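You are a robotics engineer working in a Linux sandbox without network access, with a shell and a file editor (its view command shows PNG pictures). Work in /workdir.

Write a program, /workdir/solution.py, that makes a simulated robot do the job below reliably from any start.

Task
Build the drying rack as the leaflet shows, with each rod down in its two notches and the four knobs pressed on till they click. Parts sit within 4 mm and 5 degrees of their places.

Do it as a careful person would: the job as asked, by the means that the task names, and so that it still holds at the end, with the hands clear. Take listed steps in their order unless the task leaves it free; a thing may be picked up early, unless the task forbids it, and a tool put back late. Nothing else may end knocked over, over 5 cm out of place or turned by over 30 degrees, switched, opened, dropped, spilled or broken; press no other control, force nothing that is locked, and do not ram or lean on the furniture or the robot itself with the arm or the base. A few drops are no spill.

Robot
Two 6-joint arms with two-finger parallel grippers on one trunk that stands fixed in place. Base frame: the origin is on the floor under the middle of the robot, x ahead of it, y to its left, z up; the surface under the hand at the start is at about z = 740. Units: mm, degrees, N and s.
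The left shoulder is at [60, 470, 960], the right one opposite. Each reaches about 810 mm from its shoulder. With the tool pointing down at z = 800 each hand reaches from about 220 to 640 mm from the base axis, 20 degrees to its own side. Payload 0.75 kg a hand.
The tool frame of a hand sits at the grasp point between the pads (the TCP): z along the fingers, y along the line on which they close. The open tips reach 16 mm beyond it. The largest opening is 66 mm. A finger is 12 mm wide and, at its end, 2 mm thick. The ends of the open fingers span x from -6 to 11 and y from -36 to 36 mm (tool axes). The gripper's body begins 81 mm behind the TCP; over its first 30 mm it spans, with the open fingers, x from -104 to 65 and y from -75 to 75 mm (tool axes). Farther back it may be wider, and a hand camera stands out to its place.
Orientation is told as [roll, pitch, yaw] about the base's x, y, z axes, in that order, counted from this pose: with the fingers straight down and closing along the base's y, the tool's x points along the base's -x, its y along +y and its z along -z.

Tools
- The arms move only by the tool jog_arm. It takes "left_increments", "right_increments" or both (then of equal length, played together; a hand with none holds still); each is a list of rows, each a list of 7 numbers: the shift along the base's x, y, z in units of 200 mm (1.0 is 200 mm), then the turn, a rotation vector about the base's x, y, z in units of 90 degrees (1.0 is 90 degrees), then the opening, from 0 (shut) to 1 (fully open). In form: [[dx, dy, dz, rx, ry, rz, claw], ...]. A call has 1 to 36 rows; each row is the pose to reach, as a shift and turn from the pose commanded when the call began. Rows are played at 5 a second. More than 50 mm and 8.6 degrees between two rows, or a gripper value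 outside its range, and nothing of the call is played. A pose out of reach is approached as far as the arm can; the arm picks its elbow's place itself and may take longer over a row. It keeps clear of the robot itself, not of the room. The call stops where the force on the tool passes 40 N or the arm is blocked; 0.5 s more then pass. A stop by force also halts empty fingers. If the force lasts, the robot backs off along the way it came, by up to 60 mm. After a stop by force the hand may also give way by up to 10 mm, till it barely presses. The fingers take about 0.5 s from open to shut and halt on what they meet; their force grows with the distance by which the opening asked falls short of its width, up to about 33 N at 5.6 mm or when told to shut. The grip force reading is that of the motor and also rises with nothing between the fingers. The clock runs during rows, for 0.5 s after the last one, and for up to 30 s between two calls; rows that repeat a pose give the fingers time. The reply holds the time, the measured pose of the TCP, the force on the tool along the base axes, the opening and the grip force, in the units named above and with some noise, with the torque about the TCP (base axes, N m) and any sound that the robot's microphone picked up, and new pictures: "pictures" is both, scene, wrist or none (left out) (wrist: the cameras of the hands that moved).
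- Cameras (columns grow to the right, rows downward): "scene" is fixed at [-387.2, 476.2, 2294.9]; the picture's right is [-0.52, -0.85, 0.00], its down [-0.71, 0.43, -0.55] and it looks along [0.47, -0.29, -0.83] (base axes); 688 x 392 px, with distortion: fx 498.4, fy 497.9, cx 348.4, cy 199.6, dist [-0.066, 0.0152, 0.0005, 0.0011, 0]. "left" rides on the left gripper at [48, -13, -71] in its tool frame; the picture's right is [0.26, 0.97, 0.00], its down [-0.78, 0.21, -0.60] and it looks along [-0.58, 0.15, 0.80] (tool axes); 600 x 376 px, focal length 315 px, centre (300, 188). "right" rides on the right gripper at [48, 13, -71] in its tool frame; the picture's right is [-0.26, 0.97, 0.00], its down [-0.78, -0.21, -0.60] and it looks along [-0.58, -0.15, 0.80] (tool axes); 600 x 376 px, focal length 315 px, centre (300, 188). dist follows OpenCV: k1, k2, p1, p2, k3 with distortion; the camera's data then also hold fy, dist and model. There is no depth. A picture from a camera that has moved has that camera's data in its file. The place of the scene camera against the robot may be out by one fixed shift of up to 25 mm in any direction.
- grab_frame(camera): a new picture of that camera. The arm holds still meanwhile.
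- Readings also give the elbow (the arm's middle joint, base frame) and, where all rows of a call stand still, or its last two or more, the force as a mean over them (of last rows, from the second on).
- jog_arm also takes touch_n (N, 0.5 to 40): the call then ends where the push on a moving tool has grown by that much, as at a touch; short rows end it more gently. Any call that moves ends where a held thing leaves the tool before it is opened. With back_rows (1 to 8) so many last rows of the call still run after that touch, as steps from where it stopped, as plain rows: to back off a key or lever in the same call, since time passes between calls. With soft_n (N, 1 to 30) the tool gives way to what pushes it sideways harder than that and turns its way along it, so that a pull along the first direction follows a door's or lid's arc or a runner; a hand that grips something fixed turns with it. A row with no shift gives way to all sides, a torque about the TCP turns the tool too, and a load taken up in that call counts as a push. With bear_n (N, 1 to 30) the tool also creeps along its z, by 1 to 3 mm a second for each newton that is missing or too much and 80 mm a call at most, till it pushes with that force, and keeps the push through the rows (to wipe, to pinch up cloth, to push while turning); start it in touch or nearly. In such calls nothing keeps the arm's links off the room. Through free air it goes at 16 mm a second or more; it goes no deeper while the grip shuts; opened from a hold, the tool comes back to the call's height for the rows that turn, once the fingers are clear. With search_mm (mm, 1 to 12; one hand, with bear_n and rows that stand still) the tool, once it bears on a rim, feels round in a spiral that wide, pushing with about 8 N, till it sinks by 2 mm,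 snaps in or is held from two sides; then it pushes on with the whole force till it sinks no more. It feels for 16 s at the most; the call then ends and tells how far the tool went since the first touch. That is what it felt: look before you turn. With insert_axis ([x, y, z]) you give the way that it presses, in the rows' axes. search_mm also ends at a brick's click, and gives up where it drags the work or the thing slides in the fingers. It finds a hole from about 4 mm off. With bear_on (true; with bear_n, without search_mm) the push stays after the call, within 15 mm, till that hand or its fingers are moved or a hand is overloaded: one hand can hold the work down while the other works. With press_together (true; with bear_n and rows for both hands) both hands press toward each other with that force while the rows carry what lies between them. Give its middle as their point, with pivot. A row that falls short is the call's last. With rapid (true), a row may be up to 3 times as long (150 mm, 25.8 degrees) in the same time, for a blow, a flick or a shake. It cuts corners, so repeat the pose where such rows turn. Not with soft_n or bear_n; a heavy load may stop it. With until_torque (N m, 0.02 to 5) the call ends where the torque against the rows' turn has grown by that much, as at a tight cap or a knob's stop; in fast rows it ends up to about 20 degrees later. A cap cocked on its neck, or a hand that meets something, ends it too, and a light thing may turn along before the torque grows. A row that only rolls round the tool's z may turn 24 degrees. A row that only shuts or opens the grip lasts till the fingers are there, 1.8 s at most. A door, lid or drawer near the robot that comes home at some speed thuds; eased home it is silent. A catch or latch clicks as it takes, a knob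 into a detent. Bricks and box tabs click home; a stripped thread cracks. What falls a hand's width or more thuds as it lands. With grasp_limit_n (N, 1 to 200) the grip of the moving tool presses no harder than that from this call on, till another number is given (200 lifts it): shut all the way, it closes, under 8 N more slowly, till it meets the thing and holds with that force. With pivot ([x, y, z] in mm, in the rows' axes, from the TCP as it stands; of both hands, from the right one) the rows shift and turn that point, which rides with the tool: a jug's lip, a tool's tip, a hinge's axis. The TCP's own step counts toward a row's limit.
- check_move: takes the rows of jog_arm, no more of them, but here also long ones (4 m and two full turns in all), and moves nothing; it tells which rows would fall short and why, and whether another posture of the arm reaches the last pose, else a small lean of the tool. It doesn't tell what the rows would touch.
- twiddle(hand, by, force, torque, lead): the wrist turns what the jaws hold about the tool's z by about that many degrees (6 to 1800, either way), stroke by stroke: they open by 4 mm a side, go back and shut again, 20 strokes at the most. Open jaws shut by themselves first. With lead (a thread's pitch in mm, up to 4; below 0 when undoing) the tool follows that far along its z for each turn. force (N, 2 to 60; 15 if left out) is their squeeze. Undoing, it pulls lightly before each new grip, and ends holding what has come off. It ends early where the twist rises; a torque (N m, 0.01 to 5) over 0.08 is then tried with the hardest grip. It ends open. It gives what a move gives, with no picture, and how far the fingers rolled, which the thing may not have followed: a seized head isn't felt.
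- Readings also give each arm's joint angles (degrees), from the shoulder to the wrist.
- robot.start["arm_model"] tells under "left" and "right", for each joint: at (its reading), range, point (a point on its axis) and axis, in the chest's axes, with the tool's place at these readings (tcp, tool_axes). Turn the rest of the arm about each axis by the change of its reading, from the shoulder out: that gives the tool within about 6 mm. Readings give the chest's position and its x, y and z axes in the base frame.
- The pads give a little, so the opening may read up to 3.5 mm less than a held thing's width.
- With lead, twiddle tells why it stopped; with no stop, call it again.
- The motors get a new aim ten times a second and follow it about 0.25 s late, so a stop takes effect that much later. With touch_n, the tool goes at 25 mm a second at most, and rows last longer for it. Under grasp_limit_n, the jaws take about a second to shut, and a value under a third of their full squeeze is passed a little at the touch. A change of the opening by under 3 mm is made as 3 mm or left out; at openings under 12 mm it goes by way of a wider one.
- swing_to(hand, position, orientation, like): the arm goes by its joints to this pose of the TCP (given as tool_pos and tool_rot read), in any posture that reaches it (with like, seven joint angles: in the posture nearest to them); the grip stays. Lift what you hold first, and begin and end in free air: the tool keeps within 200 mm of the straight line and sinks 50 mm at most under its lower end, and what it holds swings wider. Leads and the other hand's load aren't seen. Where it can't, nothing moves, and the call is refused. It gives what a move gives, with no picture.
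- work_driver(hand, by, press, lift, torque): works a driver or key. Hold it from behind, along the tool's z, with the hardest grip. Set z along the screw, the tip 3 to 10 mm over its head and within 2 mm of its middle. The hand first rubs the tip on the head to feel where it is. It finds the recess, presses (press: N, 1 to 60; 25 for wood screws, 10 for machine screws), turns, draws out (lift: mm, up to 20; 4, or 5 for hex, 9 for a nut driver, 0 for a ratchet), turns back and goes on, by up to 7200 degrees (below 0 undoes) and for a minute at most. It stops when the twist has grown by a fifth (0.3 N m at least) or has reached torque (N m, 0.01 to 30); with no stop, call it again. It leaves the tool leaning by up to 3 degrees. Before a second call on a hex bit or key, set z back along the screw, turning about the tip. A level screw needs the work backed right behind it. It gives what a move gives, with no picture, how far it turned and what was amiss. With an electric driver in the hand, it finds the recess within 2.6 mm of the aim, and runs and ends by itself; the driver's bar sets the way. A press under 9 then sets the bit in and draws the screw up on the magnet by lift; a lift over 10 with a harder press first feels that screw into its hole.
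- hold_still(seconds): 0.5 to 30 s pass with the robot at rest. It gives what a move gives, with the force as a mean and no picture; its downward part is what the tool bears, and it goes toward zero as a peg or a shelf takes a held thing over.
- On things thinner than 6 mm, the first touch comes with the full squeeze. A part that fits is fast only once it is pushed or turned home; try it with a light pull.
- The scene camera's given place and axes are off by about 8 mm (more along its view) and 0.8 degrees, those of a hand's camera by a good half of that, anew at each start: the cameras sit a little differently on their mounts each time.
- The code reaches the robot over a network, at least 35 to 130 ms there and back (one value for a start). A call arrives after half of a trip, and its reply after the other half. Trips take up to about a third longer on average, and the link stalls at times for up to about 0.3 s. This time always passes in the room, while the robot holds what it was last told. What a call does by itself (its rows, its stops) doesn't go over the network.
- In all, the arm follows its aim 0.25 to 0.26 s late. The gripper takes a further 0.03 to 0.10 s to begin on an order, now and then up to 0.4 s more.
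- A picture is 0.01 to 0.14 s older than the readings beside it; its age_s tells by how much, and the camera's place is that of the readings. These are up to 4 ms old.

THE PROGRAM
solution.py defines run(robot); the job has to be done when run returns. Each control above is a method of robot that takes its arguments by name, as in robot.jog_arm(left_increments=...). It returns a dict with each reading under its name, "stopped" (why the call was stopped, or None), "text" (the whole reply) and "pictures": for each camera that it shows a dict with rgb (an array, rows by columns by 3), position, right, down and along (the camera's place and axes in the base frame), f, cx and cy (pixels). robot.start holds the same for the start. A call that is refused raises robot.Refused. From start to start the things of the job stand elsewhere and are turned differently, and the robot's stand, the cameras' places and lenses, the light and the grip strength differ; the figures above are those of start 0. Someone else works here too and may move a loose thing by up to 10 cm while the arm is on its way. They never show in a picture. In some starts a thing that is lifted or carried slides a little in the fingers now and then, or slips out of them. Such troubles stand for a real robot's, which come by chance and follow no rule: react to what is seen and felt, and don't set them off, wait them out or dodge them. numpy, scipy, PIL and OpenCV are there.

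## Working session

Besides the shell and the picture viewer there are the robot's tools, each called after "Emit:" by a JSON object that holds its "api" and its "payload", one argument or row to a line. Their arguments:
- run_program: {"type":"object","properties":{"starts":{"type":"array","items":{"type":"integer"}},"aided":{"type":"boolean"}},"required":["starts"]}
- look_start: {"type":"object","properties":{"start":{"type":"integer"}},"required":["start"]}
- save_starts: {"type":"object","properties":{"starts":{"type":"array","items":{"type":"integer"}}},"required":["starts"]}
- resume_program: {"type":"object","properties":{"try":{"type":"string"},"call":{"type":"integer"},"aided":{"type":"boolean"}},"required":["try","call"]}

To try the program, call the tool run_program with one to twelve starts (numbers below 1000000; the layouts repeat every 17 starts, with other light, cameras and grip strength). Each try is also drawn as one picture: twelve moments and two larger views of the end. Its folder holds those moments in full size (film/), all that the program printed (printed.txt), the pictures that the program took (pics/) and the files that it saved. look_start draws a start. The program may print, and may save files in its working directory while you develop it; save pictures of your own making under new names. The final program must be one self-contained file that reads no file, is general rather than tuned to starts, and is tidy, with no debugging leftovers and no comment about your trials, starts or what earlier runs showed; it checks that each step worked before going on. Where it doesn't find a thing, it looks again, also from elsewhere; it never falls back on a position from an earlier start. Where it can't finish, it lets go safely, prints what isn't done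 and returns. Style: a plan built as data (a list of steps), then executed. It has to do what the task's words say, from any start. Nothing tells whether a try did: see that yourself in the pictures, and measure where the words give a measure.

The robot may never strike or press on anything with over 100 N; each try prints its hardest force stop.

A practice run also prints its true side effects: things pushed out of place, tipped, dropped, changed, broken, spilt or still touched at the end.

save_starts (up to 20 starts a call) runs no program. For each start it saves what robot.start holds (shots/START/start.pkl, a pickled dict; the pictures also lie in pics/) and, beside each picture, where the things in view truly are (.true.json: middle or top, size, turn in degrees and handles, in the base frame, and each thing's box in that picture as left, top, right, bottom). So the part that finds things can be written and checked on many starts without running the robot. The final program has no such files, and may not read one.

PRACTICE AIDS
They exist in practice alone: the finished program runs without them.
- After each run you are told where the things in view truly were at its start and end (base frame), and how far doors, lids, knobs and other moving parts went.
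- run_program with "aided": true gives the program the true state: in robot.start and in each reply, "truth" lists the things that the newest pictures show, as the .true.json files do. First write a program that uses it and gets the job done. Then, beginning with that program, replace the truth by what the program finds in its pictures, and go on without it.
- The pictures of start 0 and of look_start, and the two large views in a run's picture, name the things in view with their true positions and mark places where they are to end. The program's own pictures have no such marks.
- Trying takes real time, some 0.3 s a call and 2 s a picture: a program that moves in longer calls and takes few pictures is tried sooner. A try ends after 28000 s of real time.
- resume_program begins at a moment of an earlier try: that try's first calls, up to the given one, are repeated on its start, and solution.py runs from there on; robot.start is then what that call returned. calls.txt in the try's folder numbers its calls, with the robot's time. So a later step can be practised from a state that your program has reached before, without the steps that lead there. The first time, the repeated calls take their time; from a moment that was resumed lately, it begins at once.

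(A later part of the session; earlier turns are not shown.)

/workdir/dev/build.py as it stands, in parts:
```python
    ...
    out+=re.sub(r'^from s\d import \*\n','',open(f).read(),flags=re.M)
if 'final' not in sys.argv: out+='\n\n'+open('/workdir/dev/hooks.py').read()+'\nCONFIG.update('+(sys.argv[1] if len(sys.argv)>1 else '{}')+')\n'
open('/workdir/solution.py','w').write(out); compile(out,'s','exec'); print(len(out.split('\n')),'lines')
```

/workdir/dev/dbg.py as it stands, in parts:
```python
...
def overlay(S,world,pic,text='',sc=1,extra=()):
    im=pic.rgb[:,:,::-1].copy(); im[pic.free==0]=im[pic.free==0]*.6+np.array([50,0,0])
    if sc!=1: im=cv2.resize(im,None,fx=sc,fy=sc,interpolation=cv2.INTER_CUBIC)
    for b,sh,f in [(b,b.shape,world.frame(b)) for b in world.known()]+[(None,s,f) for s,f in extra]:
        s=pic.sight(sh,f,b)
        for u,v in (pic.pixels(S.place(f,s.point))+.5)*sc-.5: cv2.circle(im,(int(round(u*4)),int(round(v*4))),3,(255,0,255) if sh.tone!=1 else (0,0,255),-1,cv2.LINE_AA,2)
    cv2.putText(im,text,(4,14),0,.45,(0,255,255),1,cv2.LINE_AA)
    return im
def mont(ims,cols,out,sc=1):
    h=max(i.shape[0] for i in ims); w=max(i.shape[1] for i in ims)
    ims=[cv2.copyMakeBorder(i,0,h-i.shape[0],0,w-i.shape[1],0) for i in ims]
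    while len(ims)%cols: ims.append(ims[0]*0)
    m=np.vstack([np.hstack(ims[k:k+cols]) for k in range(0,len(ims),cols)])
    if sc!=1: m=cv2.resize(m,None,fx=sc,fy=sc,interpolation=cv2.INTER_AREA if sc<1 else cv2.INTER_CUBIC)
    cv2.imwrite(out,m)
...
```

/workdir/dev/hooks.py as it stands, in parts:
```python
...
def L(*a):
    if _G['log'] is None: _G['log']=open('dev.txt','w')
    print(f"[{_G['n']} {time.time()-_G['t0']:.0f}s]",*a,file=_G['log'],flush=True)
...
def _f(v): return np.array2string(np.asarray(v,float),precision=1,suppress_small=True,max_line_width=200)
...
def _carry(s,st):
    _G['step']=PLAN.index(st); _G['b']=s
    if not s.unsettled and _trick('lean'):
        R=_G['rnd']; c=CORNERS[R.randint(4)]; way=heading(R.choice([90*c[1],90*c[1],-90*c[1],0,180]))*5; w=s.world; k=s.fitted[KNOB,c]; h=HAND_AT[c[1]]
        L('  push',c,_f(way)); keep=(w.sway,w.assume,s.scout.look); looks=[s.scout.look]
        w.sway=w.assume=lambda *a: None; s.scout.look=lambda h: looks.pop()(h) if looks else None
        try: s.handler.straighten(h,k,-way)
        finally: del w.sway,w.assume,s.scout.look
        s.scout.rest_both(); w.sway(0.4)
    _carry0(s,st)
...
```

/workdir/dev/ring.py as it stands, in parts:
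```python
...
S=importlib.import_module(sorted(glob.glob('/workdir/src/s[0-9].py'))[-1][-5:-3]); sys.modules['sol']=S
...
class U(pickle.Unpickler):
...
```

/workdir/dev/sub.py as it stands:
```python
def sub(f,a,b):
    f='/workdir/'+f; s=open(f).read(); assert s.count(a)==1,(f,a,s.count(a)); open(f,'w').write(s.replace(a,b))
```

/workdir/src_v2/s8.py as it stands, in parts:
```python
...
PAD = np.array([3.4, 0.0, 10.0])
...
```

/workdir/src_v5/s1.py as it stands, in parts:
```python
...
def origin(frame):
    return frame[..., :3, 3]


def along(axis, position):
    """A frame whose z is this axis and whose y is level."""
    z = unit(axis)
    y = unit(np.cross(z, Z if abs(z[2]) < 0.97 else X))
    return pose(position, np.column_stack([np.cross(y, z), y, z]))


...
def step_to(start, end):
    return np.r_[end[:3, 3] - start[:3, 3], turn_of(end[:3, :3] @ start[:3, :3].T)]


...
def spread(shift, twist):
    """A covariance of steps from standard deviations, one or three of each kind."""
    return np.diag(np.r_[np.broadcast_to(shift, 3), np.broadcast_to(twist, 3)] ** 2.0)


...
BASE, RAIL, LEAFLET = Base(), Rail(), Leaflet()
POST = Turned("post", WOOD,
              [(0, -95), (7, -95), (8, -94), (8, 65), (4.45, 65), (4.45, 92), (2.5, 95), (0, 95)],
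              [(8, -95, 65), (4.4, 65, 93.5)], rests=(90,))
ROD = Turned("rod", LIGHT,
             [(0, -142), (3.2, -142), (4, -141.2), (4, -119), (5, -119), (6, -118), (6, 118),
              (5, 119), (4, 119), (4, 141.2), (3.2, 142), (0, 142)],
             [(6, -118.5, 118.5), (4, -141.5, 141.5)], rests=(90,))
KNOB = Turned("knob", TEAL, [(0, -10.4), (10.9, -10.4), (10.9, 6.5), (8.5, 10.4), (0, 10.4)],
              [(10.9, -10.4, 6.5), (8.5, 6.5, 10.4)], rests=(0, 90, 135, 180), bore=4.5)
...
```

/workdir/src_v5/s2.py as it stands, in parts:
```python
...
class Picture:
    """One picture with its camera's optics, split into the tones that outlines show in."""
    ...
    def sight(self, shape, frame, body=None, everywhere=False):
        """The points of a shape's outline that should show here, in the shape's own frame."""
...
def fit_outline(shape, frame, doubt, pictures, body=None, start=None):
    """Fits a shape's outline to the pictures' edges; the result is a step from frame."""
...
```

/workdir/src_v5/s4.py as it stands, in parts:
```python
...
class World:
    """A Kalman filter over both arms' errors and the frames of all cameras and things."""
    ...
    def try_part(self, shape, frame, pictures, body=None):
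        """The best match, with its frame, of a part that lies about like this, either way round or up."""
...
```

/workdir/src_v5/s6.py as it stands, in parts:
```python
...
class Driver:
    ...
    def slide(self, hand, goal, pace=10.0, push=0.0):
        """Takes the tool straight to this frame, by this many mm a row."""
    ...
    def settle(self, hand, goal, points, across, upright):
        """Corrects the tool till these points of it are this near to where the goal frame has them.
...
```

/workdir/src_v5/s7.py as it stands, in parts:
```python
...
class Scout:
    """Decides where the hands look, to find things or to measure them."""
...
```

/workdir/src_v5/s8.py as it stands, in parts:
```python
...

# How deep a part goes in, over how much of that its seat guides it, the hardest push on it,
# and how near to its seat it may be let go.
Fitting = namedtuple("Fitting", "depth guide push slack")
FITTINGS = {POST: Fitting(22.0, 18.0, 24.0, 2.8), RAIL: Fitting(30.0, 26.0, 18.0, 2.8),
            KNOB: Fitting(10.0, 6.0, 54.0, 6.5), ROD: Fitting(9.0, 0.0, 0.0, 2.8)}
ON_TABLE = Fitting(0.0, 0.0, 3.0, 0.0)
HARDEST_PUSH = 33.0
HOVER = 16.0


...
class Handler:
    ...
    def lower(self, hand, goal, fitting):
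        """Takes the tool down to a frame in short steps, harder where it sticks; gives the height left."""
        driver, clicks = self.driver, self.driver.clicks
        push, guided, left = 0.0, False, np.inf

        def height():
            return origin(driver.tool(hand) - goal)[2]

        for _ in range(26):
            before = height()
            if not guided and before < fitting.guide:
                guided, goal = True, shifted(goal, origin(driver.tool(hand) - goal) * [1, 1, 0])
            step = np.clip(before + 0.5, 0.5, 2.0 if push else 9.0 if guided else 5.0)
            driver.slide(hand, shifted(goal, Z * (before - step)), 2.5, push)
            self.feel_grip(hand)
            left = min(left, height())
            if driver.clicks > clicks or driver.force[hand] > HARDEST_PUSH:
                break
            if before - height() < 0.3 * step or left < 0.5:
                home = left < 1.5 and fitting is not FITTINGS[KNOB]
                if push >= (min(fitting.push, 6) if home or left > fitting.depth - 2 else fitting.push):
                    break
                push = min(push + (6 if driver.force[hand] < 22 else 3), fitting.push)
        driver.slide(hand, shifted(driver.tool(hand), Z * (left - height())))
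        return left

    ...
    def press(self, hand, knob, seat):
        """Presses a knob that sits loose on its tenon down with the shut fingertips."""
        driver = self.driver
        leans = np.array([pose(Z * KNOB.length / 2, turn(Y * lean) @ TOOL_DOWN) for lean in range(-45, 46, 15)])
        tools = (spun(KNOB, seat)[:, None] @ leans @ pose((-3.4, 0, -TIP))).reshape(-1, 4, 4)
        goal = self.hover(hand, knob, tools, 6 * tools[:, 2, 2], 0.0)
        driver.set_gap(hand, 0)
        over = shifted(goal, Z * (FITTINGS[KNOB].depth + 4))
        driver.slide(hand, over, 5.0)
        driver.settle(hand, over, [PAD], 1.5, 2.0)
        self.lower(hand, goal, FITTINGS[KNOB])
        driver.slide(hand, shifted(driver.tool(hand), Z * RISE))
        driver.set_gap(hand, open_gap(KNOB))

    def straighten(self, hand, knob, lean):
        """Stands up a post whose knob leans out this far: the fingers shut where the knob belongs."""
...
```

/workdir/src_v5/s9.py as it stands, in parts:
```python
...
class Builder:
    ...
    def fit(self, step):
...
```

```bash
cd /workdir && grep -E "found|STUDIED|TAKE|STEP [0-6] |FORGET" runs/019_start214/dev.txt | cut -c1-700 | head -30; ls runs/019_start214 | head -30; cat dev/ov.py
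```

```text
[0 0s] STEP 0 get bearings base False sim 0 robot 0s
[41 82s] STEP 1 find the parts base [345.3 -42.8 740. ] sim 98 robot 78s
[59 216s]  found 110.8s | rail 0.97 [487.  276.2 757.5] [ 0.  10.  -0.1] | rail 0.96 [439.4 276.4 757.6] [ 0.1 10.  -0.1] | knob 0.91 [533.2 201.2 757.5] [-0.3 -0.1 10. ] | knob 0.91 [644.7 354.3 747.8] [-0.9 -0.3 10. ] | knob 0.90 [593.8 213.2 750. ] [ 0.5  0.2 10. ] | knob 0.88 [663.5 263.2 748.6] [-0.3  0.2 10. ] | post 0.63 [308.9 251.2 754.9] [10.  -0.1  0. ] | post 0.60 [309.3 301.2 754.1] [10.  -0.1  0. ] | post 0.58 [306.6 203.2 742. ] [10.  -0.  -0.1]
[78 272s]  found 19.1s | rod 0.97 [ 376.1 -323.9  754.9] [10.  -0.1  0. ] | rod 0.97 [ 376.2 -279.9  755.1] [10.  -0.1  0. ] | rod 0.96 [ 376.6 -235.5  754.4] [10.  -0.1  0. ] | rod 0.93 [ 376.7 -411.8  755.2] [10. -0. -0.] | rod 0.91 [ 376.6 -368.   755.4] [10. -0. -0.]
[83 288s] STUDIED post [310.1 301.6 755.6] [10.  -0.1 -0. ]
[87 294s] STUDIED post [309.  201.5 755.6] [10.  -0.1 -0. ]
[87 294s] STEP 2 fit the post at (1, -1) base [345.1 -42.4 740. ] sim 205 robot 155s
[88 303s] TAKE left post1 cost 9.9 q [-31.2  21.4 126.1  -0.2  32.7 -30.6] part [309.9 301.4 755.4] [10.  -0.1 -0. ]
[102 332s] TAKE right post1 cost 10.3 q [ 54.5  31.1 125.1 -24.3 -70.4 -26.2] part [289.   -1.3 929.1] [-6.1 -1.6  7.7]
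[140 411s] STEP 3 fit the post at (-1, -1) base [345.7 -42.8 740. ] sim 302 robot 262s
[141 412s] TAKE left post2 cost 10.3 q [-48.5  25.  118.7  -0.   36.3 -48.2] part [309.  201.5 755.7] [10. -0. -0.]
[155 440s] TAKE right post2 cost 10.8 q [ 61.1  12.8 126.2  -8.  -33.3  27.4] part [288.6  -0.7 928.9] [ 3.3 -1.5  9.3]
[190 514s] STEP 4 fit the post at (1, 1) base [345.2 -42.4 740. ] sim 392 robot 364s
[191 515s] TAKE left post0 cost 0.4 q [-40.2  22.7 123.4  -0.   34.  -39.7] part [309.7 251.7 755.5] [10.  -0.1 -0. ]
[226 583s] STEP 5 fit the post at (-1, 1) base [345.  -42.1 740. ] sim 451 robot 431s
[246 616s]  found 5.2s | post 0.95 [309.3 351.6 753.7] [10.  -0.1 -0. ]
[250 628s] STUDIED post [310.  351.2 754.5] [10.  -0.1 -0. ]
[251 631s] TAKE left post3 cost 0.5 q [-20.8  23.7 124.1  -7.2  46.6 -14.9] part [310.  351.2 754.5] [10.  -0.1 -0. ]
[284 700s] STEP 6 fit the rail at -1 base [345.2 -42.  739.9] sim 552 robot 540s
[285 704s] TAKE left rail4 cost 10.5 q [-32.2  45.1  79.5  14.5  63.9  50.6] part [486.4 276.4 758.2] [-0.1 -0.  10. ]
[299 732s] TAKE right rail4 cost 11.3 q [40.1 27.  77.3 51.4 63.4 -0.9] part [390.6  -2.  987.9] [-2.7  6.   7.6]
[339 816s] TAKE left rail5 cost 0.6 q [-27.3  33.5 101.3  -0.2  45.1  63.1] part [439.9 276.5 757.2] [ 0.  0. 10.]
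[385 907s] STUDIED knob [534.8 200.4 756.6] [-0.1  0.1 10. ]
[385 907s] TAKE left knob6 cost 14.6 q [-29.5  53.   61.8  -0.2  64.8   0.6] part [534.8 200.4 756.6] [-0.1  0.1 10. ]
[396 928s] TAKE right knob6 cost 15.2 q [ 63.6  19.7 112.7  39.2 -40.9 -54.2] part [391.2  -0.5 988.6] [-1.8  4.2  8.9]
[444 1046s] STUDIED knob [594.9 213.  747.7] [-0.   0.2 10. ]
[444 1046s] TAKE left knob8 cost 14.4 q [-24.9  53.   65.2  -3.3  46.2   6.9] part [594.9 213.  747.7] [-0.   0.2 10. ]
[455 1066s] TAKE right knob8 cost 15.1 q [ 69.9  26.  107.6  55.7 -57.8 -62.8] part [389.2  -3.1 988.4] [-1.7  4.1  9. ]
[483 1135s] STUDIED knob [ 527.7 -517.   750.4] [10.   0.2  0.3]
[483 1136s] TAKE right knob8 cost 2.6 q [-5.1 49.1 72.4 -1.5 71.7 -5.5] part [ 527.7 -517.   750.4] [10.   0.2  0.3]
calls.txt
dev.txt
film
film.png
find246.pkl
joints.pkl
ov
pics
printed.txt
solution.py
state0.pkl
state140.pkl
state190.pkl
state226.pkl
state284.pkl
state338.pkl
state379.pkl
state41.pkl
state439.pkl
state525.pkl
state578.pkl
state87.pkl
watchdog.txt
# ov.py run n1 n2 ... [cols=3] : montage of overlays
import sys,cv2; sys.path.insert(0,'/workdir/dev'); import dbg
run=sys.argv[1]; a=sys.argv[2:]; kw=dict(x.split('=') for x in a if '=' in x)
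ims=[]
for n in a:
    if '=' in n: continue
    r=run
    if ':' in n: r,n=n.split(':')
    im=cv2.imread(f'/workdir/runs/{r}/ov/{int(n):04d}.jpg')
    if 'crop' in kw: x0,y0,x1,y1=map(int,kw['crop'].split(',')); im=im[y0:y1,x0:x1]
    ims.append(im)
dbg.mont(ims,int(kw.get('cols',2)),'/workdir/pics/ov.png',float(kw.get('sc',1)))
```

```bash
cd /workdir && grep -E "look" runs/019_start214/dev.txt | awk '{n=substr($1,2)+0} n>=41 && n<=60' | cut -c1-80; ls runs/019_start214/ov | head -40 | tr '\n' ' '; ls runs/019_start214/pics | head -40 | tr '\n' ' '
```

```text
[41 82s]   look scene bas-2:0.98 lea-1:0.92
[43 85s]   look left bas-2:0.99
[45 88s]   look left bas-2:0.94
[47 91s]   look left bas-2:1.00 lea-1:0.48
[49 94s]   look left 
[51 96s]   look left 
[53 98s]   look left 
[55 101s]   look left 
[57 104s]   look left 
[59 106s]   look left 
0002.jpg 0004.jpg 0005.jpg 0006.jpg 0008.jpg 0010.jpg 0012.jpg 0014.jpg 0016.jpg 0018.jpg 0020.jpg 0022.jpg 0025.jpg 0027.jpg 0029.jpg 0031.jpg 0033.jpg 0035.jpg 0037.jpg 0039.jpg 0041.jpg 0043.jpg 0045.jpg 0047.jpg 0049.jpg 0051.jpg 0053.jpg 0055.jpg 0057.jpg 0059.jpg 0062.jpg 0064.jpg 0066.jpg 0068.jpg 0070.jpg 0072.jpg 0074.jpg 0076.jpg 0078.jpg 0081.jpg 000_left.json 000_left.png 000_right.json 000_right.png 000_scene.json 000_scene.png 002_left.json 002_left.png 004_right.json 004_right.png 005_scene.json 005_scene.png 006_scene.json 006_scene.png 008_left.json 008_left.png 011_left.json 011_left.png 013_left.json 013_left.png 016_left.json 016_left.png 019_left.json 019_left.png 022_left.json 022_left.png 024_left.json 024_left.png 027_left.json 027_left.png 031_right.json 031_right.png 034_right.json 034_right.png 036_right.json 036_right.png 039_right.json 039_right.png 042_right.json 042_right.png 
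```

```bash
cd /workdir && python3 dev/ov.py 019_start214 41 43 51 53 55 81 cols=2 && echo ok
```

```text
ok
```

View /workdir/pics/ov.png

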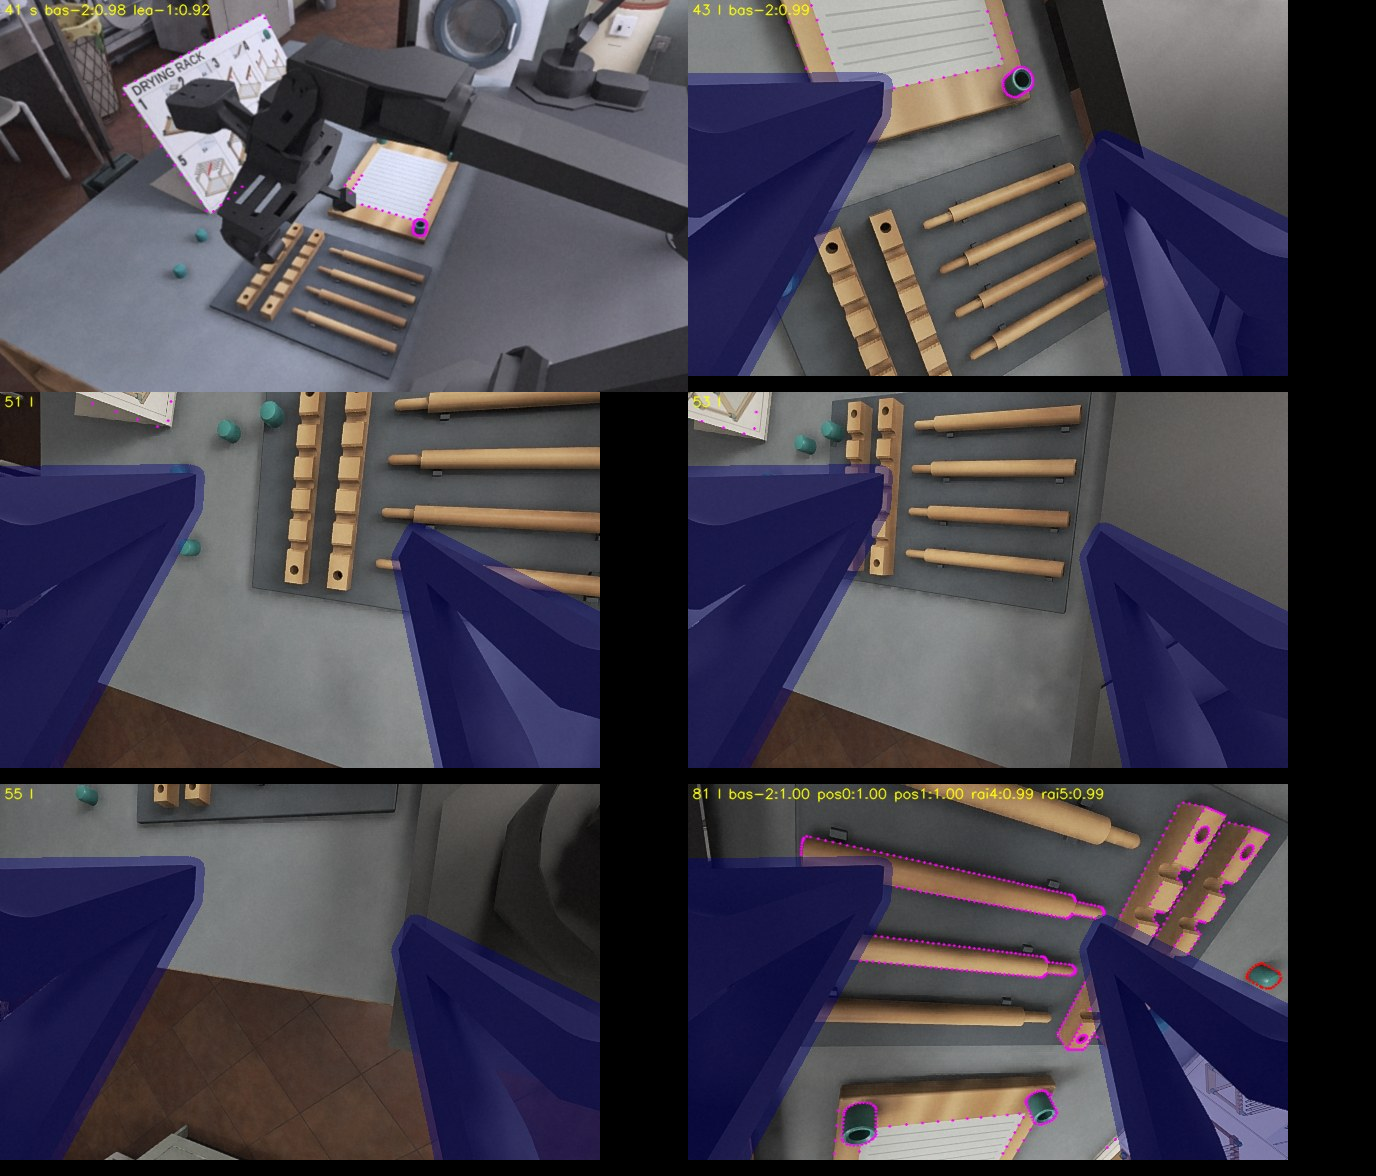

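```bash
cd /workdir && cat dev/sub.py && python3 - <<'E'
import sys; sys.path.insert(0,'dev')
from sub import sub
sub('src/s8.py','''# How deep a part goes in, over how much of that its seat guides it, the hardest push on it,
# and how near to its seat it may be let go.
Fitting = namedtuple("Fitting", "depth guide push slack")
FITTINGS = {POST: Fitting(22.0, 18.0, 24.0, 2.8), RAIL: Fitting(30.0, 26.0, 18.0, 2.8),
            KNOB: Fitting(10.0, 6.0, 54.0, 6.5), ROD: Fitting(9.0, 0.0, 0.0, 2.8)}
ON_TABLE = Fitting(0.0, 0.0, 3.0, 0.0)
HARDEST_PUSH = 33.0
''','''# How deep a part goes in, over how much of that its seat guides it, the hardest push on it,
# how near to its seat it may be let go, and whether it clicks home.
Fitting = namedtuple("Fitting", "depth guide push slack clicks", defaults=[False])
FITTINGS = {POST: Fitting(22.0, 18.0, 24.0, 2.8), RAIL: Fitting(30.0, 26.0, 18.0, 2.8),
            KNOB: Fitting(10.0, 6.0, 36.0, 6.5, True), ROD: Fitting(9.0, 0.0, 0.0, 2.8)}
BY_FINGERTIPS = FITTINGS[KNOB]._replace(push=54.0)
ON_TABLE = Fitting(0.0, 0.0, 3.0, 0.0)
HARDEST_PUSH = 35.0
''')
sub('src/s8.py','home = left < 1.5 and fitting is not FITTINGS[KNOB]','home = left < 1.5 and not fitting.clicks')
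sub('src/s8.py','''FITTINGS[KNOB].depth + 4))
        driver.slide(hand, over, 5.0)
        driver.settle(hand, over, [PAD], 1.5, 2.0)
        self.lower(hand, goal, FITTINGS[KNOB])''','''BY_FINGERTIPS.depth + 4))
        driver.slide(hand, over, 5.0)
        driver.settle(hand, over, [PAD], 1.5, 2.0)
        self.lower(hand, goal, BY_FINGERTIPS)''')
sub('dev/hooks.py','''        L('  push',c,_f(way)); keep=(w.sway,w.assume,s.scout.look); looks=[s.scout.look]
        w.sway=w.assume=lambda *a: None; s.scout.look=lambda h: looks.pop()(h) if looks else None
        try: s.handler.straighten(h,k,-way)
        finally: del w.sway,w.assume,s.scout.look
''','''        L('  push',c,_f(way)); keep=(World.sway,World.assume,Scout.look); looks=[Scout.look]
        World.sway=World.assume=lambda *a: None; Scout.look=lambda sc,h: looks.pop()(sc,h) if looks else None
        try: s.handler.straighten(h,k,-way)
        finally: World.sway,World.assume,Scout.look=keep
''')
E
python3 dev/build.py "dict(resume='/workdir/runs/019_start214/state41.pkl',last=1,limit=1200)"; sed -n 38,46p runs/019_start214/calls.txt | cut -c1-120
```

```text
def sub(f,a,b):
    f='/workdir/'+f; s=open(f).read(); assert s.count(a)==1,(f,a,s.count(a)); open(f,'w').write(s.replace(a,b))
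2589 lines
38 92.3 s jog_arm
39 92.5 s grab_frame
40 97.8 s jog_arm
41 97.9 s grab_frame
42 101.8 s jog_arm
43 101.9 s grab_frame
44 104.6 s jog_arm
45 104.8 s grab_frame
46 107.9 s jog_arm
```

Emit:
{"api": "resume_program", "payload": {
  "try": "019_start214",
  "call": 41,
  "aided": true
}}

```text
start 214: the program ran to its end; ended at 202 s after 46 calls; force stops 0; side effects: none; picture: runs/020_start214/film.png
truly, at the start (base frame, mm): rack base middle [343.0, -45.0, 760.0], turned -90.0 degrees; rack post middle [305.0, 349.0, 756.0], turned -90.0 degrees; rack post middle [305.0, 299.0, 756.0], turned -90.0 degrees; rack post middle [305.0, 249.0, 756.0], turned -90.0 degrees; rack post middle [305.0, 199.0, 756.0], turned -90.0 degrees; notched rail middle [435.0, 275.0, 758.0], turned 0.0 degrees; notched rail middle [483.0, 275.0, 758.0], turned 0.0 degrees; drying rod middle [375.0, -238.0, 754.0], turned -90.0 degrees; drying rod middle [375.0, -282.0, 754.0], turned -90.0 degrees; drying rod middle [375.0, -326.0, 754.0], turned -90.0 degrees; drying rod middle [375.0, -370.0, 754.0], turned -90.0 degrees; drying rod middle [375.0, -414.0, 754.0], turned -90.0 degrees; post knob middle [660.0, 263.0, 750.0], turned -134.0 degrees; post knob middle [590.0, 212.0, 750.0], turned 166.0 degrees; post knob middle [640.0, 355.0, 750.0], turned -35.0 degrees; post knob middle [530.0, 200.0, 758.0], turned -90.0 degrees
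truly, at the end (base frame, mm): rack base middle [343.0, -45.0, 760.0], turned -90.0 degrees; rack post middle [305.0, 349.0, 756.0], turned -90.0 degrees; rack post middle [305.0, 299.0, 756.0], turned -90.0 degrees; rack post middle [305.0, 249.0, 756.0], turned -90.0 degrees; rack post middle [305.0, 199.0, 756.0], turned -90.0 degrees; notched rail middle [435.0, 275.0, 758.0], turned 0.0 degrees; notched rail middle [483.0, 275.0, 758.0], turned 0.0 degrees; drying rod middle [375.0, -238.0, 754.0], turned -90.0 degrees; drying rod middle [375.0, -282.0, 754.0], turned -90.0 degrees; drying rod middle [375.0, -326.0, 754.0], turned -90.0 degrees; drying rod middle [375.0, -370.0, 754.0], turned -90.0 degrees; drying rod middle [375.0, -414.0, 754.0], turned -90.0 degrees; post knob middle [660.0, 263.0, 750.0], turned -134.0 degrees; post knob middle [590.0, 212.0, 750.0], turned 166.0 degrees; post knob middle [640.0, 355.0, 750.0], turned -35.0 degrees; post knob middle [530.0, 200.0, 758.0], turned -90.0 degrees
f(s,*a,**k)
      ~~~~~~^^^^^^^^^^
  File "solution.py", line 2543, in _step
    if CONFIG['last'] is not None and PLAN.index(st)>CONFIG['last']: raise SystemError('last step')
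                                                                     ^^^^^^^^^^^^^^^^^^^^^^^^^^^^^^
SystemError: last step

calls 87 real 108 robot 73 sim 201.4
```

```bash
cd /workdir && ls runs/020_start214/; grep found runs/020_start214/dev.txt | cut -c1-600; ls dev; cat src/s2.py
```

```text
calls.txt
dev.txt
film
film.png
find59.pkl
find78.pkl
joints.pkl
ov
pics
printed.txt
solution.py
state41.pkl
state87.pkl
watchdog.txt
[59 44s]  found 22.8s | rail 0.97 [487.1 275.9 757.6] [ 0.  10.  -0.1] | rail 0.96 [439.3 276.2 758.3] [ 0.1 10.  -0.2] | knob 0.91 [593.6 213.1 750.1] [ 0.5  0.4 10. ] | knob 0.90 [644.5 354.  749.1] [-0.3 -0.3 10. ] | knob 0.88 [533.3 200.8 757.5] [-0.1 -0.4 10. ] | knob 0.85 [663.6 263.1 748.4] [-0.   0.1 10. ] | post 0.63 [308.8 251.  755.5] [10.  -0.1  0. ] | post 0.60 [306.6 203.4 741.2] [10.  -0.  -0.1] | post 0.60 [309.3 301.  755. ] [10.  -0.1  0. ]
[78 87s]  found 9.8s | rod 0.97 [ 375.9 -324.   755.1] [10.  -0.1  0. ] | rod 0.97 [ 376.5 -235.6  754.5] [10. -0. -0.] | rod 0.97 [ 376.1 -280.   755.1] [10.  -0.1  0. ] | rod 0.94 [ 376.3 -367.9  755.1] [10.  -0.1  0. ] | rod 0.92 [ 376.5 -411.8  754.4] [10. -0. -0.]
__pycache__
a2.py
build.py
c1.py
c2.py
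c3.py
c4.py
c5.py
cal.pkl
dbg.py
e1.py
e10.py
e11.py
e2.py
e3.py
e4.py
e9.py
exp.py
g1.py
g2.py
g3.py
g4.py
h1.py
hooks.py
j1.py
j2.py
j3.py
j4.py
j5.py
k0.py
k1.py
k2.py
leaf.py
lean.py
lf.py
lib0.py
m1.py
m2.py
m3.py
m4.py
m5.py
mem.sh
mont.py
ov.py
p.sh
p1.py
ring.py
rodstat.py
slides.py
sub.py
t10.py
t11.py
t12.py
t3.py
t8.py
t9.py
u1.py
u2.py
u3.py
u4.py
u5.py
v0.py
from s1 import *


# ---------------------------------------------------------------- pictures

Sight = namedtuple("Sight", "point normal tone")
Fit = namedtuple("Fit", "frame information pull support count")


class Picture:
    """One picture with its camera's optics, split into the tones that outlines show in."""

    def __init__(self, shot):
        self.frame = pose(shot["position"], orthonormal(np.column_stack(
            [shot["right"], shot["down"], shot["along"]])))
        self.focal = np.array([shot["f"], shot.get("fy") or shot["f"]])
        self.centre = np.array([shot["cx"] - 0.5, shot["cy"] - 1.0])
        self.rgb = np.asarray(shot["rgb"])
        if shot.get("dist") is not None:
            optics = np.eye(3)
            optics[0, 0], optics[1, 1], optics[:2, 2] = *self.focal, self.centre
            self.rgb = cv2.undistort(self.rgb, optics, np.asarray(shot["dist"], float))
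        self.size = np.array(self.rgb.shape[1::-1])
        colour = self.rgb.astype(np.float32)
        sample = colour[::4, ::4].reshape(-1, 3)
        grey = sample[(np.ptp(sample, axis=1) < 0.22 * sample.max(1)) & (sample.max(1) > 60)]
        if len(grey) > 300:
            colour /= np.median(grey / grey.mean(1, keepdims=True), axis=0)
        red, green, blue = cv2.split(colour)
        light = (red + green + blue) / 3
        self.tones = [red - blue, green - red, blue - 0.5 * red, light, -light, light, np.maximum(light, 130)]
        red, green, blue = cv2.split(cv2.GaussianBlur(colour, (0, 0), 1.0))
        light = (red + green + blue) / 3 + 25
        wood = np.minimum((red - blue) / light - 0.2, 2 * (green / (red + 5) - 0.56))
        self.classes = {WOOD: np.clip(wood / 0.08, -1, 1),
                        TEAL: np.clip(((green - red) / light - 0.15) / 0.06, -1, 1),
                        LIGHT: 3 * np.log(light / 130) - np.clip(wood / 0.08, 0, 1)}
        self.free = np.ones(self.rgb.shape[:2], np.uint8)
        self.hiding = [("platform", PLATFORM, pose())]
        self.scene = Scene(self.hiding)

    def pixels(self, points):
        local = place(inverse(self.frame), points)
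        depth = local[..., 2:]
        return np.where(depth > 1, local[..., :2] / np.maximum(depth, 1) * self.focal + self.centre, -1e3)

    def read(self, image, pixels):
        grid = pixels.astype(np.float32)
        return cv2.remap(image, grid[..., 0], grid[..., 1], cv2.INTER_LINEAR,
                         borderMode=cv2.BORDER_REPLICATE)

    def shows(self, pixels):
        at = np.clip(pixels, 0, self.size - 1).astype(int)
        inside = ((pixels > 4) & (pixels < self.size - 5)).all(-1)
        return inside & (self.free[at[..., 1], at[..., 0]] > 0)

    def cover(self, hulls, margin):
        """Marks what these convex things, which lie in front of the camera, hide."""
        for hull in hulls:
            local = place(inverse(self.frame), hull)
            local = local[local[:, 2] > 0.5]
            corners = np.clip(local[:, :2] / local[:, 2:] * self.focal + self.centre, -2e4, 2e4)
            shape = cv2.convexHull(corners.astype(np.int32))
            cv2.fillConvexPoly(self.free, shape, 0)
            cv2.polylines(self.free, [shape], True, 0, int(2 * margin + 1))

    def sight(self, shape, frame, body=None, everywhere=False):
        """The points of a shape's outline that should show here, in the shape's own frame."""
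        eye = origin(self.frame)
        local_eye = place(inverse(frame), eye)
        edges = shape.outline(local_eye, np.clip(norm(local_eye) / 60, 2, 8))
        normal = unit(np.cross(edges.point - local_eye, edges.along))
        normal *= np.sign((normal * edges.outward).sum(1))[:, None]
        keep = everywhere | self.shows(self.pixels(place(frame, edges.point)))
        point, normal, tone = edges.point[keep], normal[keep], edges.tone[keep]
        if not keep.any():
            return Sight(point, normal, tone)
        rays = place(frame, point + 0.9 * normal) - eye
        own, own_tone = Scene([(shape, shape.solids, frame)]).hit(eye, unit(rays))
        other, other_tone = self.scene.hit(eye, unit(rays), without=body)
        behind = np.where(own < other, own_tone, other_tone)
        keep = (np.minimum(own, other) > np.linalg.norm(rays, axis=1) - 3) & (behind != tone)
        if shape is ROD:
            tone = np.where(behind == WOOD, WHITE, SHADED)
        return Sight(point[keep], normal[keep], tone[keep])

    def gradients(self, sight, frame):
        """The outline's pixels, its normals there, and its pixels' shift per step of the frame."""
        point, normal = place(frame, sight.point), sight.normal @ frame[:3, :3].T
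        depth = np.maximum((point - origin(self.frame)) @ self.frame[:3, 2], 10)
        flat = normal @ self.frame[:3, :2]
        scale = self.focal[0] / depth / np.maximum(np.linalg.norm(flat, axis=1), 0.2)
        rates = np.hstack([normal, np.radians(np.cross(point - origin(frame), normal))])
        return self.pixels(point), unit(flat), rates * scale[:, None], scale

    def contrast(self, sight, frames, width):
        """For each frame, how much the tones drop across the outline, this far to each side."""
        score = np.zeros(len(frames))
        rotations, shifts = frames[:, :3, :3].transpose(0, 2, 1), origin(frames)[:, None]
        for tone in np.unique(sight.tone):
            rows = np.flatnonzero(sight.tone == tone)
            rows = rows[::len(rows) // 120 + 1]
            inner, outer = (self.pixels((sight.point[rows] + side * sight.normal[rows]) @ rotations + shifts)
                            for side in (-width, width))
            image = cv2.blur(self.tones[tone], (3, 3))
            drop = np.tanh((self.read(image, inner) - self.read(image, outer)) / 25)
            score += np.where(self.shows(inner) & self.shows(outer), drop, 0.3).sum(1)
        return score

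    def find_edges(self, pixels, normals, tones, reach):
        """For each pixel, how far along its normal its tone drops off, and by how much."""
        steps = np.arange(-np.ceil(reach.max()) - 2, np.ceil(reach.max()) + 2.1, 0.5)
        across = normals[:, ::-1] * [-1, 1]
        drop = np.zeros((len(pixels), len(steps) - 4))

        def drops(tone, rows):
            grid = pixels[rows, None] + steps[:, None] * normals[rows, None]
            profile = sum(self.read(self.tones[tone], grid + k * across[rows, None]) for k in (-1, 0, 1))
            return (profile[:, :-4] + profile[:, 1:-3] - profile[:, 3:-1] - profile[:, 4:]) / 6

        for tone in np.unique(tones):
            rows = tones == tone
            drop[rows] = drops(tone, rows)
            if tone == TEAL:
                # The glossy plastic turns grey where it is seen at a slant.
                shading = np.minimum(np.abs(drops(LIGHT, rows)), 30)
                drop[rows] += 0.4 * shading * np.clip(drop[rows] / 3 + 0.7, 0, 1)
            elif tone == SHADED:
                # A white rod in the gripper's shadow may be darker than what lies behind it.
                drop[rows] = np.maximum(drop[rows], -0.7 * drop[rows])
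            elif tone == WOOD:
                drop[rows] += np.clip(0.3 * drops(GLARE, rows), 0, 15)
        steps = steps[3:-3]
        before, here, after = drop[:, :-2], drop[:, 1:-1], drop[:, 2:]
        peaks = (here >= before) & (here > after) & (np.abs(steps) <= reach[:, None])
        merit = peaks * np.sqrt(np.maximum(here, 0)) * np.exp(-0.5 * (steps / reach[:, None]) ** 2)
        best = np.arange(len(pixels)), merit.argmax(1)
        a, b, c = before[best], here[best], after[best]
        found = merit[best] > 0
        return steps[best[1]] + found * 0.25 * (a - c) / np.minimum(a - 2 * b + c, -1e-6), b * found


def grope(shape, frame, doubt, pictures, body=None, samples=400):
    """Moves a roughly known frame to where the shape's outline shows most contrast."""
    random = np.random.RandomState(0)
    certainty = np.linalg.inv(doubt)
    mean, scatter = np.zeros(6), doubt
    width = min(0.7 * shape.radius, np.sqrt(doubt[:3, :3].trace()) / 2 + 3, 18)
    for width in np.geomspace(width, max(1.5, width / 4), 6):
        steps = mean + random.randn(samples, 6) @ np.linalg.cholesky(scatter).T
        frames = pose(origin(frame) + steps[:, :3], turns(steps[:, 3:]) @ frame[:3, :3])
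        score = -0.5 * ((steps @ certainty) * steps).sum(1)
        for picture in pictures:
            sight = picture.sight(shape, nudge(frame, mean), body, everywhere=True)
            score += picture.contrast(sight, frames, width)
        best = steps[np.argsort(-score)[:samples // 16]]
        mean, scatter = best.mean(0), 1.5 * np.cov(best.T) + 0.01 * scatter
    return nudge(frame, mean)


def fit_outline(shape, frame, doubt, pictures, body=None, start=None):
    """Fits a shape's outline to the pictures' edges; the result is a step from frame."""
    certainty = np.diag(np.r_[np.zeros(6), np.full(GLARE, 0.8)])
    certainty[:6, :6] = np.linalg.inv(doubt)
    state = np.r_[np.zeros(6) if start is None else step_to(frame, start), np.zeros(GLARE)]
    sighted = None
    for narrowing in (1, 0.6, 0.3, 0.12, 0):
        current = nudge(frame, state)
        if sighted is None or norm(state[:6] - sighted) > 2:
            sighted = state[:6].copy()
            sights = [(picture, picture.sight(shape, current, body)) for picture in pictures]
            sights = [(picture, sight) for picture, sight in sights if len(sight.tone)]
            count = sum(len(sight.tone) for _, sight in sights)
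            if count < 12:
                return Fit(current, None, None, 0.0, count)
        rows = []
        for picture, sight in sights:
            pixels, normals, rates, scale = picture.gradients(sight, current)
            reach = np.minimum(3 * np.sqrt(((rates @ doubt) * rates).sum(1)), 4 + 6 * scale)
            noise = np.hypot(0.3, 0.15 * scale)
            reach = np.maximum(narrowing * reach, 1 + 3 * noise)
            found, strength = picture.find_edges(pixels, normals, sight.tone, reach)
            biases = np.eye(GLARE)[sight.tone] * noise[:, None]
            rows.append((np.hstack([rates, biases]), found, strength > 6, reach, noise))
        rates, found, clear, reach, noise = map(np.concatenate, zip(*rows))
        found = found + rates[:, :6] @ state[:6]
        for _ in range(3):
            miss = found - rates @ state
            weights = clear / (1 + (miss / (0.4 * reach)) ** 2) ** 2 / noise ** 2 / 3
            information, pull = rates.T @ (rates * weights[:, None]), rates.T @ (weights * found)
            state = np.linalg.solve(information + certainty, pull)
    matched = clear & (np.abs(found - rates @ state) < 2.7 * noise)
    support = matched.mean()
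    if shape.axis is not None and shape.length > 50:
        ends = np.abs(unit(rates[:, :3]) @ current[:3, :3] @ shape.axis) > 0.4
        support = min(support, (matched[ends].sum() + 3) / (ends.sum() + 3) + 0.15)
    biases = information[:6, 6:] @ np.linalg.inv(information[6:, 6:] + certainty[6:, 6:])
    return Fit(nudge(frame, state), information[:6, :6] - biases @ information[6:, :6],
               pull[:6] - biases @ pull[6:], float(support), count)


def plan_view(pictures, tone, height, low, high, cell, without=()):
    """What the pictures show of a tone's class on a level plane, and where they show it."""
    grid = np.stack(np.meshgrid(np.arange(low[0], high[0], cell), np.arange(low[1], high[1], cell),
                                [height], indexing="ij"), -1)[:, :, 0]
    total, weight = np.zeros((2,) + grid.shape[:2], np.float32)
    for picture in pictures:
        pixels = picture.pixels(grid)
        shown = picture.shows(pixels)
        rays = grid[shown] - origin(picture.frame)
        lengths = np.linalg.norm(rays, axis=1)
        hiding = Scene([*picture.hiding, *without])
        depth, behind = hiding.hit(origin(picture.frame), unit(rays))
        share = np.zeros(shown.shape, np.float32)
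        share[shown] = (depth > lengths - 3) * (behind != tone) * (300 / lengths) ** 2
        total += share * picture.read(picture.classes[tone], pixels)
        weight += share
    return total / (weight + 1e-6), (weight > 0).astype(np.float32)


def footprint(shape, rotation, cell):
    """Masks, seen from above, of a shape's own tone and of the other tones in and round it."""
    band = max(7.0, 2 * cell)
    at = np.arange(-1 - (shape.length + shape.radius) // (2 * cell) - band // cell, 1) * cell
    at = np.r_[at, -at[-2::-1]]
    grid = np.stack(np.meshgrid(at, at, [0.0], indexing="ij"), -1).reshape(-1, 3)
    tones = Scene([(shape, shape.solids, pose(rotation=rotation))]).hit(Z * 1e4, unit(grid - Z * 1e4))[1]
    own = (tones == shape.tone).reshape(len(at), -1).astype(np.float32)
    size = int(2 * round(band / cell) + 1)
    whole = cv2.dilate((tones >= 0).reshape(own.shape).astype(np.float32),
                       cv2.getStructuringElement(cv2.MORPH_ELLIPSE, (size, size)))
    return own, whole - own


def match_footprint(shape, rotation, yaws, view, shown, cell):
    """For each cell, how well the shape stands out there at its best yaw, and that yaw."""
    masks = footprint(shape, rotation, cell)
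    middle = (len(masks[0]) - 1) / 2
    scores = []
    for yaw in yaws:
        spin = cv2.getRotationMatrix2D((middle, middle), float(yaw), 1.0)
        means, shares = [], []
        for mask in masks:
            mask = cv2.warpAffine(mask, spin, mask.shape)
            mask /= mask.sum()
            shares.append(cv2.filter2D(shown, -1, mask, borderType=cv2.BORDER_CONSTANT))
            means.append(cv2.filter2D(view, -1, mask, borderType=cv2.BORDER_CONSTANT)
                         / np.maximum(shares[-1], 0.05))
        scores.append((means[0] - means[1]) / 2 * np.sqrt(np.maximum(np.minimum(*shares), 0)))
    return np.max(scores, axis=0), np.asarray(yaws)[np.argmax(scores, axis=0)]
```

```bash
cd /workdir && cat dev/ring.py | head -30; grep -l "find" dev/*.py; cat dev/dbg.py | head -40
```

```text
import sys,pickle,types,io; sys.path.insert(0,'/workdir/src'); sys.path.insert(0,'/workdir/dev')
import importlib,glob
S=importlib.import_module(sorted(glob.glob('/workdir/src/s[0-9].py'))[-1][-5:-3]); sys.modules['sol']=S
import dbg,numpy as np,cv2
SH={s.name:s for s in (S.BASE,S.LEAFLET,S.POST,S.RAIL,S.KNOB,S.ROD)}
class U(pickle.Unpickler):
    def persistent_load(s,p): return None if p=='robot' else SH[p]
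def ring(run,n): return {k:(name,w,shot) for k,name,w,shot in pickle.load(open(f'/workdir/runs/{run}/ring{n}.pkl','rb'))}
def world(b): return U(io.BytesIO(b)).load()
def state(run,n): return U(open(f'/workdir/runs/{run}/state{n}.pkl','rb')).load()
dev/c1.py
dev/c3.py
dev/hooks.py
dev/leaf.py
dev/lean.py
dev/m1.py
dev/m4.py
dev/p1.py
dev/slides.py
dev/t11.py
dev/t12.py
dev/u1.py
dev/u3.py
dev/u4.py
import sys; sys.path.insert(0,'/workdir/src')
import numpy as np, cv2, pickle, time
np.set_printoptions(suppress=True,precision=2,linewidth=200)
def overlay(S,world,pic,text='',sc=1,extra=()):
    im=pic.rgb[:,:,::-1].copy(); im[pic.free==0]=im[pic.free==0]*.6+np.array([50,0,0])
    if sc!=1: im=cv2.resize(im,None,fx=sc,fy=sc,interpolation=cv2.INTER_CUBIC)
    for b,sh,f in [(b,b.shape,world.frame(b)) for b in world.known()]+[(None,s,f) for s,f in extra]:
        s=pic.sight(sh,f,b)
        for u,v in (pic.pixels(S.place(f,s.point))+.5)*sc-.5: cv2.circle(im,(int(round(u*4)),int(round(v*4))),3,(255,0,255) if sh.tone!=1 else (0,0,255),-1,cv2.LINE_AA,2)
    cv2.putText(im,text,(4,14),0,.45,(0,255,255),1,cv2.LINE_AA)
    return im
def mont(ims,cols,out,sc=1):
    h=max(i.shape[0] for i in ims); w=max(i.shape[1] for i in ims)
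    ims=[cv2.copyMakeBorder(i,0,h-i.shape[0],0,w-i.shape[1],0) for i in ims]
    while len(ims)%cols: ims.append(ims[0]*0)
    m=np.vstack([np.hstack(ims[k:k+cols]) for k in range(0,len(ims),cols)])
    if sc!=1: m=cv2.resize(m,None,fx=sc,fy=sc,interpolation=cv2.INTER_AREA if sc<1 else cv2.INTER_CUBIC)
    cv2.imwrite(out,m)
def feed(S,w,r):
    for h in S.HANDS:
        q=np.array(r[h+'_joint angles'])[S.READ_JOINTS]*np.array([-S.SIDE[h],1,1,-S.SIDE[h],1,-S.SIDE[h]])
        T=S.pose(r[h+'_tool_pos'],S.Rotation.from_euler('xyz',r[h+'_tool_rot'],degrees=True).as_matrix()@S.TOOL_DOWN)
        Jm=S.jacobian(h,q); q=q+np.linalg.solve(Jm.T@Jm+np.eye(6)*.5,Jm.T@S.step_to(S.tool_at(h,q),T))
        w.read(w.arms[h],q,r[h+'_finger_gap'])
```

```bash
cd /workdir && cat > dev/fnd.py <<'E'
from ring import *
def load(run,n):
    w,shapes,ps,low,high,level,truth=U(open(f'/workdir/runs/{run}/find{n}.pkl','rb')).load()
    pics=[]
    for p in ps:
        f=p['frame']; q=S.Picture(dict(rgb=cv2.imdecode(p['rgb'],1),position=f[:3,3],right=f[:3,0],down=f[:3,1],along=f[:3,2],f=p['focal'][0],cx=p['centre'][0]+.5,cy=p['centre'][1]+1))
        q.free=cv2.imdecode(p['free'],0); q.hiding=p['hiding']; q.scene=p['scene']; pics.append(q)
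    return w,shapes,pics,low,high,level,truth
E
cat > /tmp/a.py <<'E'
import sys; sys.path.insert(0,'/workdir/dev')
from fnd import *
w,shapes,pics,low,high,level,truth=load('020_start214',59)
ims=[]
for y in (201.5,251.6,301.6,351.3):
    f=S.along(S.X,np.array([309.5,y,755.5]))
    ps=sorted(range(len(pics)),key=lambda i:-len(pics[i].sight(S.POST,f).tone))[:4]
    out=[]
    for i in ps:
        p=pics[i]; fit=S.fit_outline(S.POST,f,S.spread(2,1),[p]); out.append(f'{i}:{fit.count}:{fit.support:.2f} {S.step_to(f,fit.frame)[:3].round(1)}')
    m=w.try_part(S.POST,f,pics); print(y,out,round(m.support,2),S.origin(m.frame))
ex=[(S.POST,S.along(S.X,np.array([309.5,y,755.5]))) for y in (201.5,251.6,301.6,351.3)]
dbg.mont([dbg.overlay(S,w,pics[i],str(i),extra=ex) for i in (0,1,4,5)],2,'/workdir/pics/ov.png')
E
python3 /tmp/a.py
```

```text
201.5 ['0:91:0.97 [-0.9 -0.4 -0.1]', '5:80:1.00 [-3.8  5.2 -6.1]', '4:44:1.00 [-1.  -0.7 -0.1]', '1:31:1.00 [ 0.  -0.3 -0.4]'] 0.6 [306.66 203.36 741.23]
251.6 ['0:87:0.92 [-0.9 -0.4 -0.3]', '5:84:1.00 [-3.9  5.4 -5.1]', '4:72:1.00 [-0.6 -0.7 -0.5]', '1:37:1.00 [ 0.4 -0.  -0.6]'] 0.63 [308.83 251.05 755.48]
301.6 ['5:88:0.99 [-2.6  5.4 -5.3]', '0:80:0.95 [-0.5 -0.6 -0.5]', '4:75:1.00 [ 0.  -0.6 -0.8]', '1:39:1.00 [ 0.8 -0.4 -0.3]'] 0.6 [309.26 300.99 755.02]
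351.3 ['5:88:1.00 [-3.3  5.8 -4.1]', '0:72:0.97 [-0.  -0.5 -0.6]', '7:42:1.00 [ 1.7 -0.1 -0.2]', '1:36:1.00 [ 1.2 -0.1 -0.5]'] 0.39 [308.71 356.94 753.95]
```

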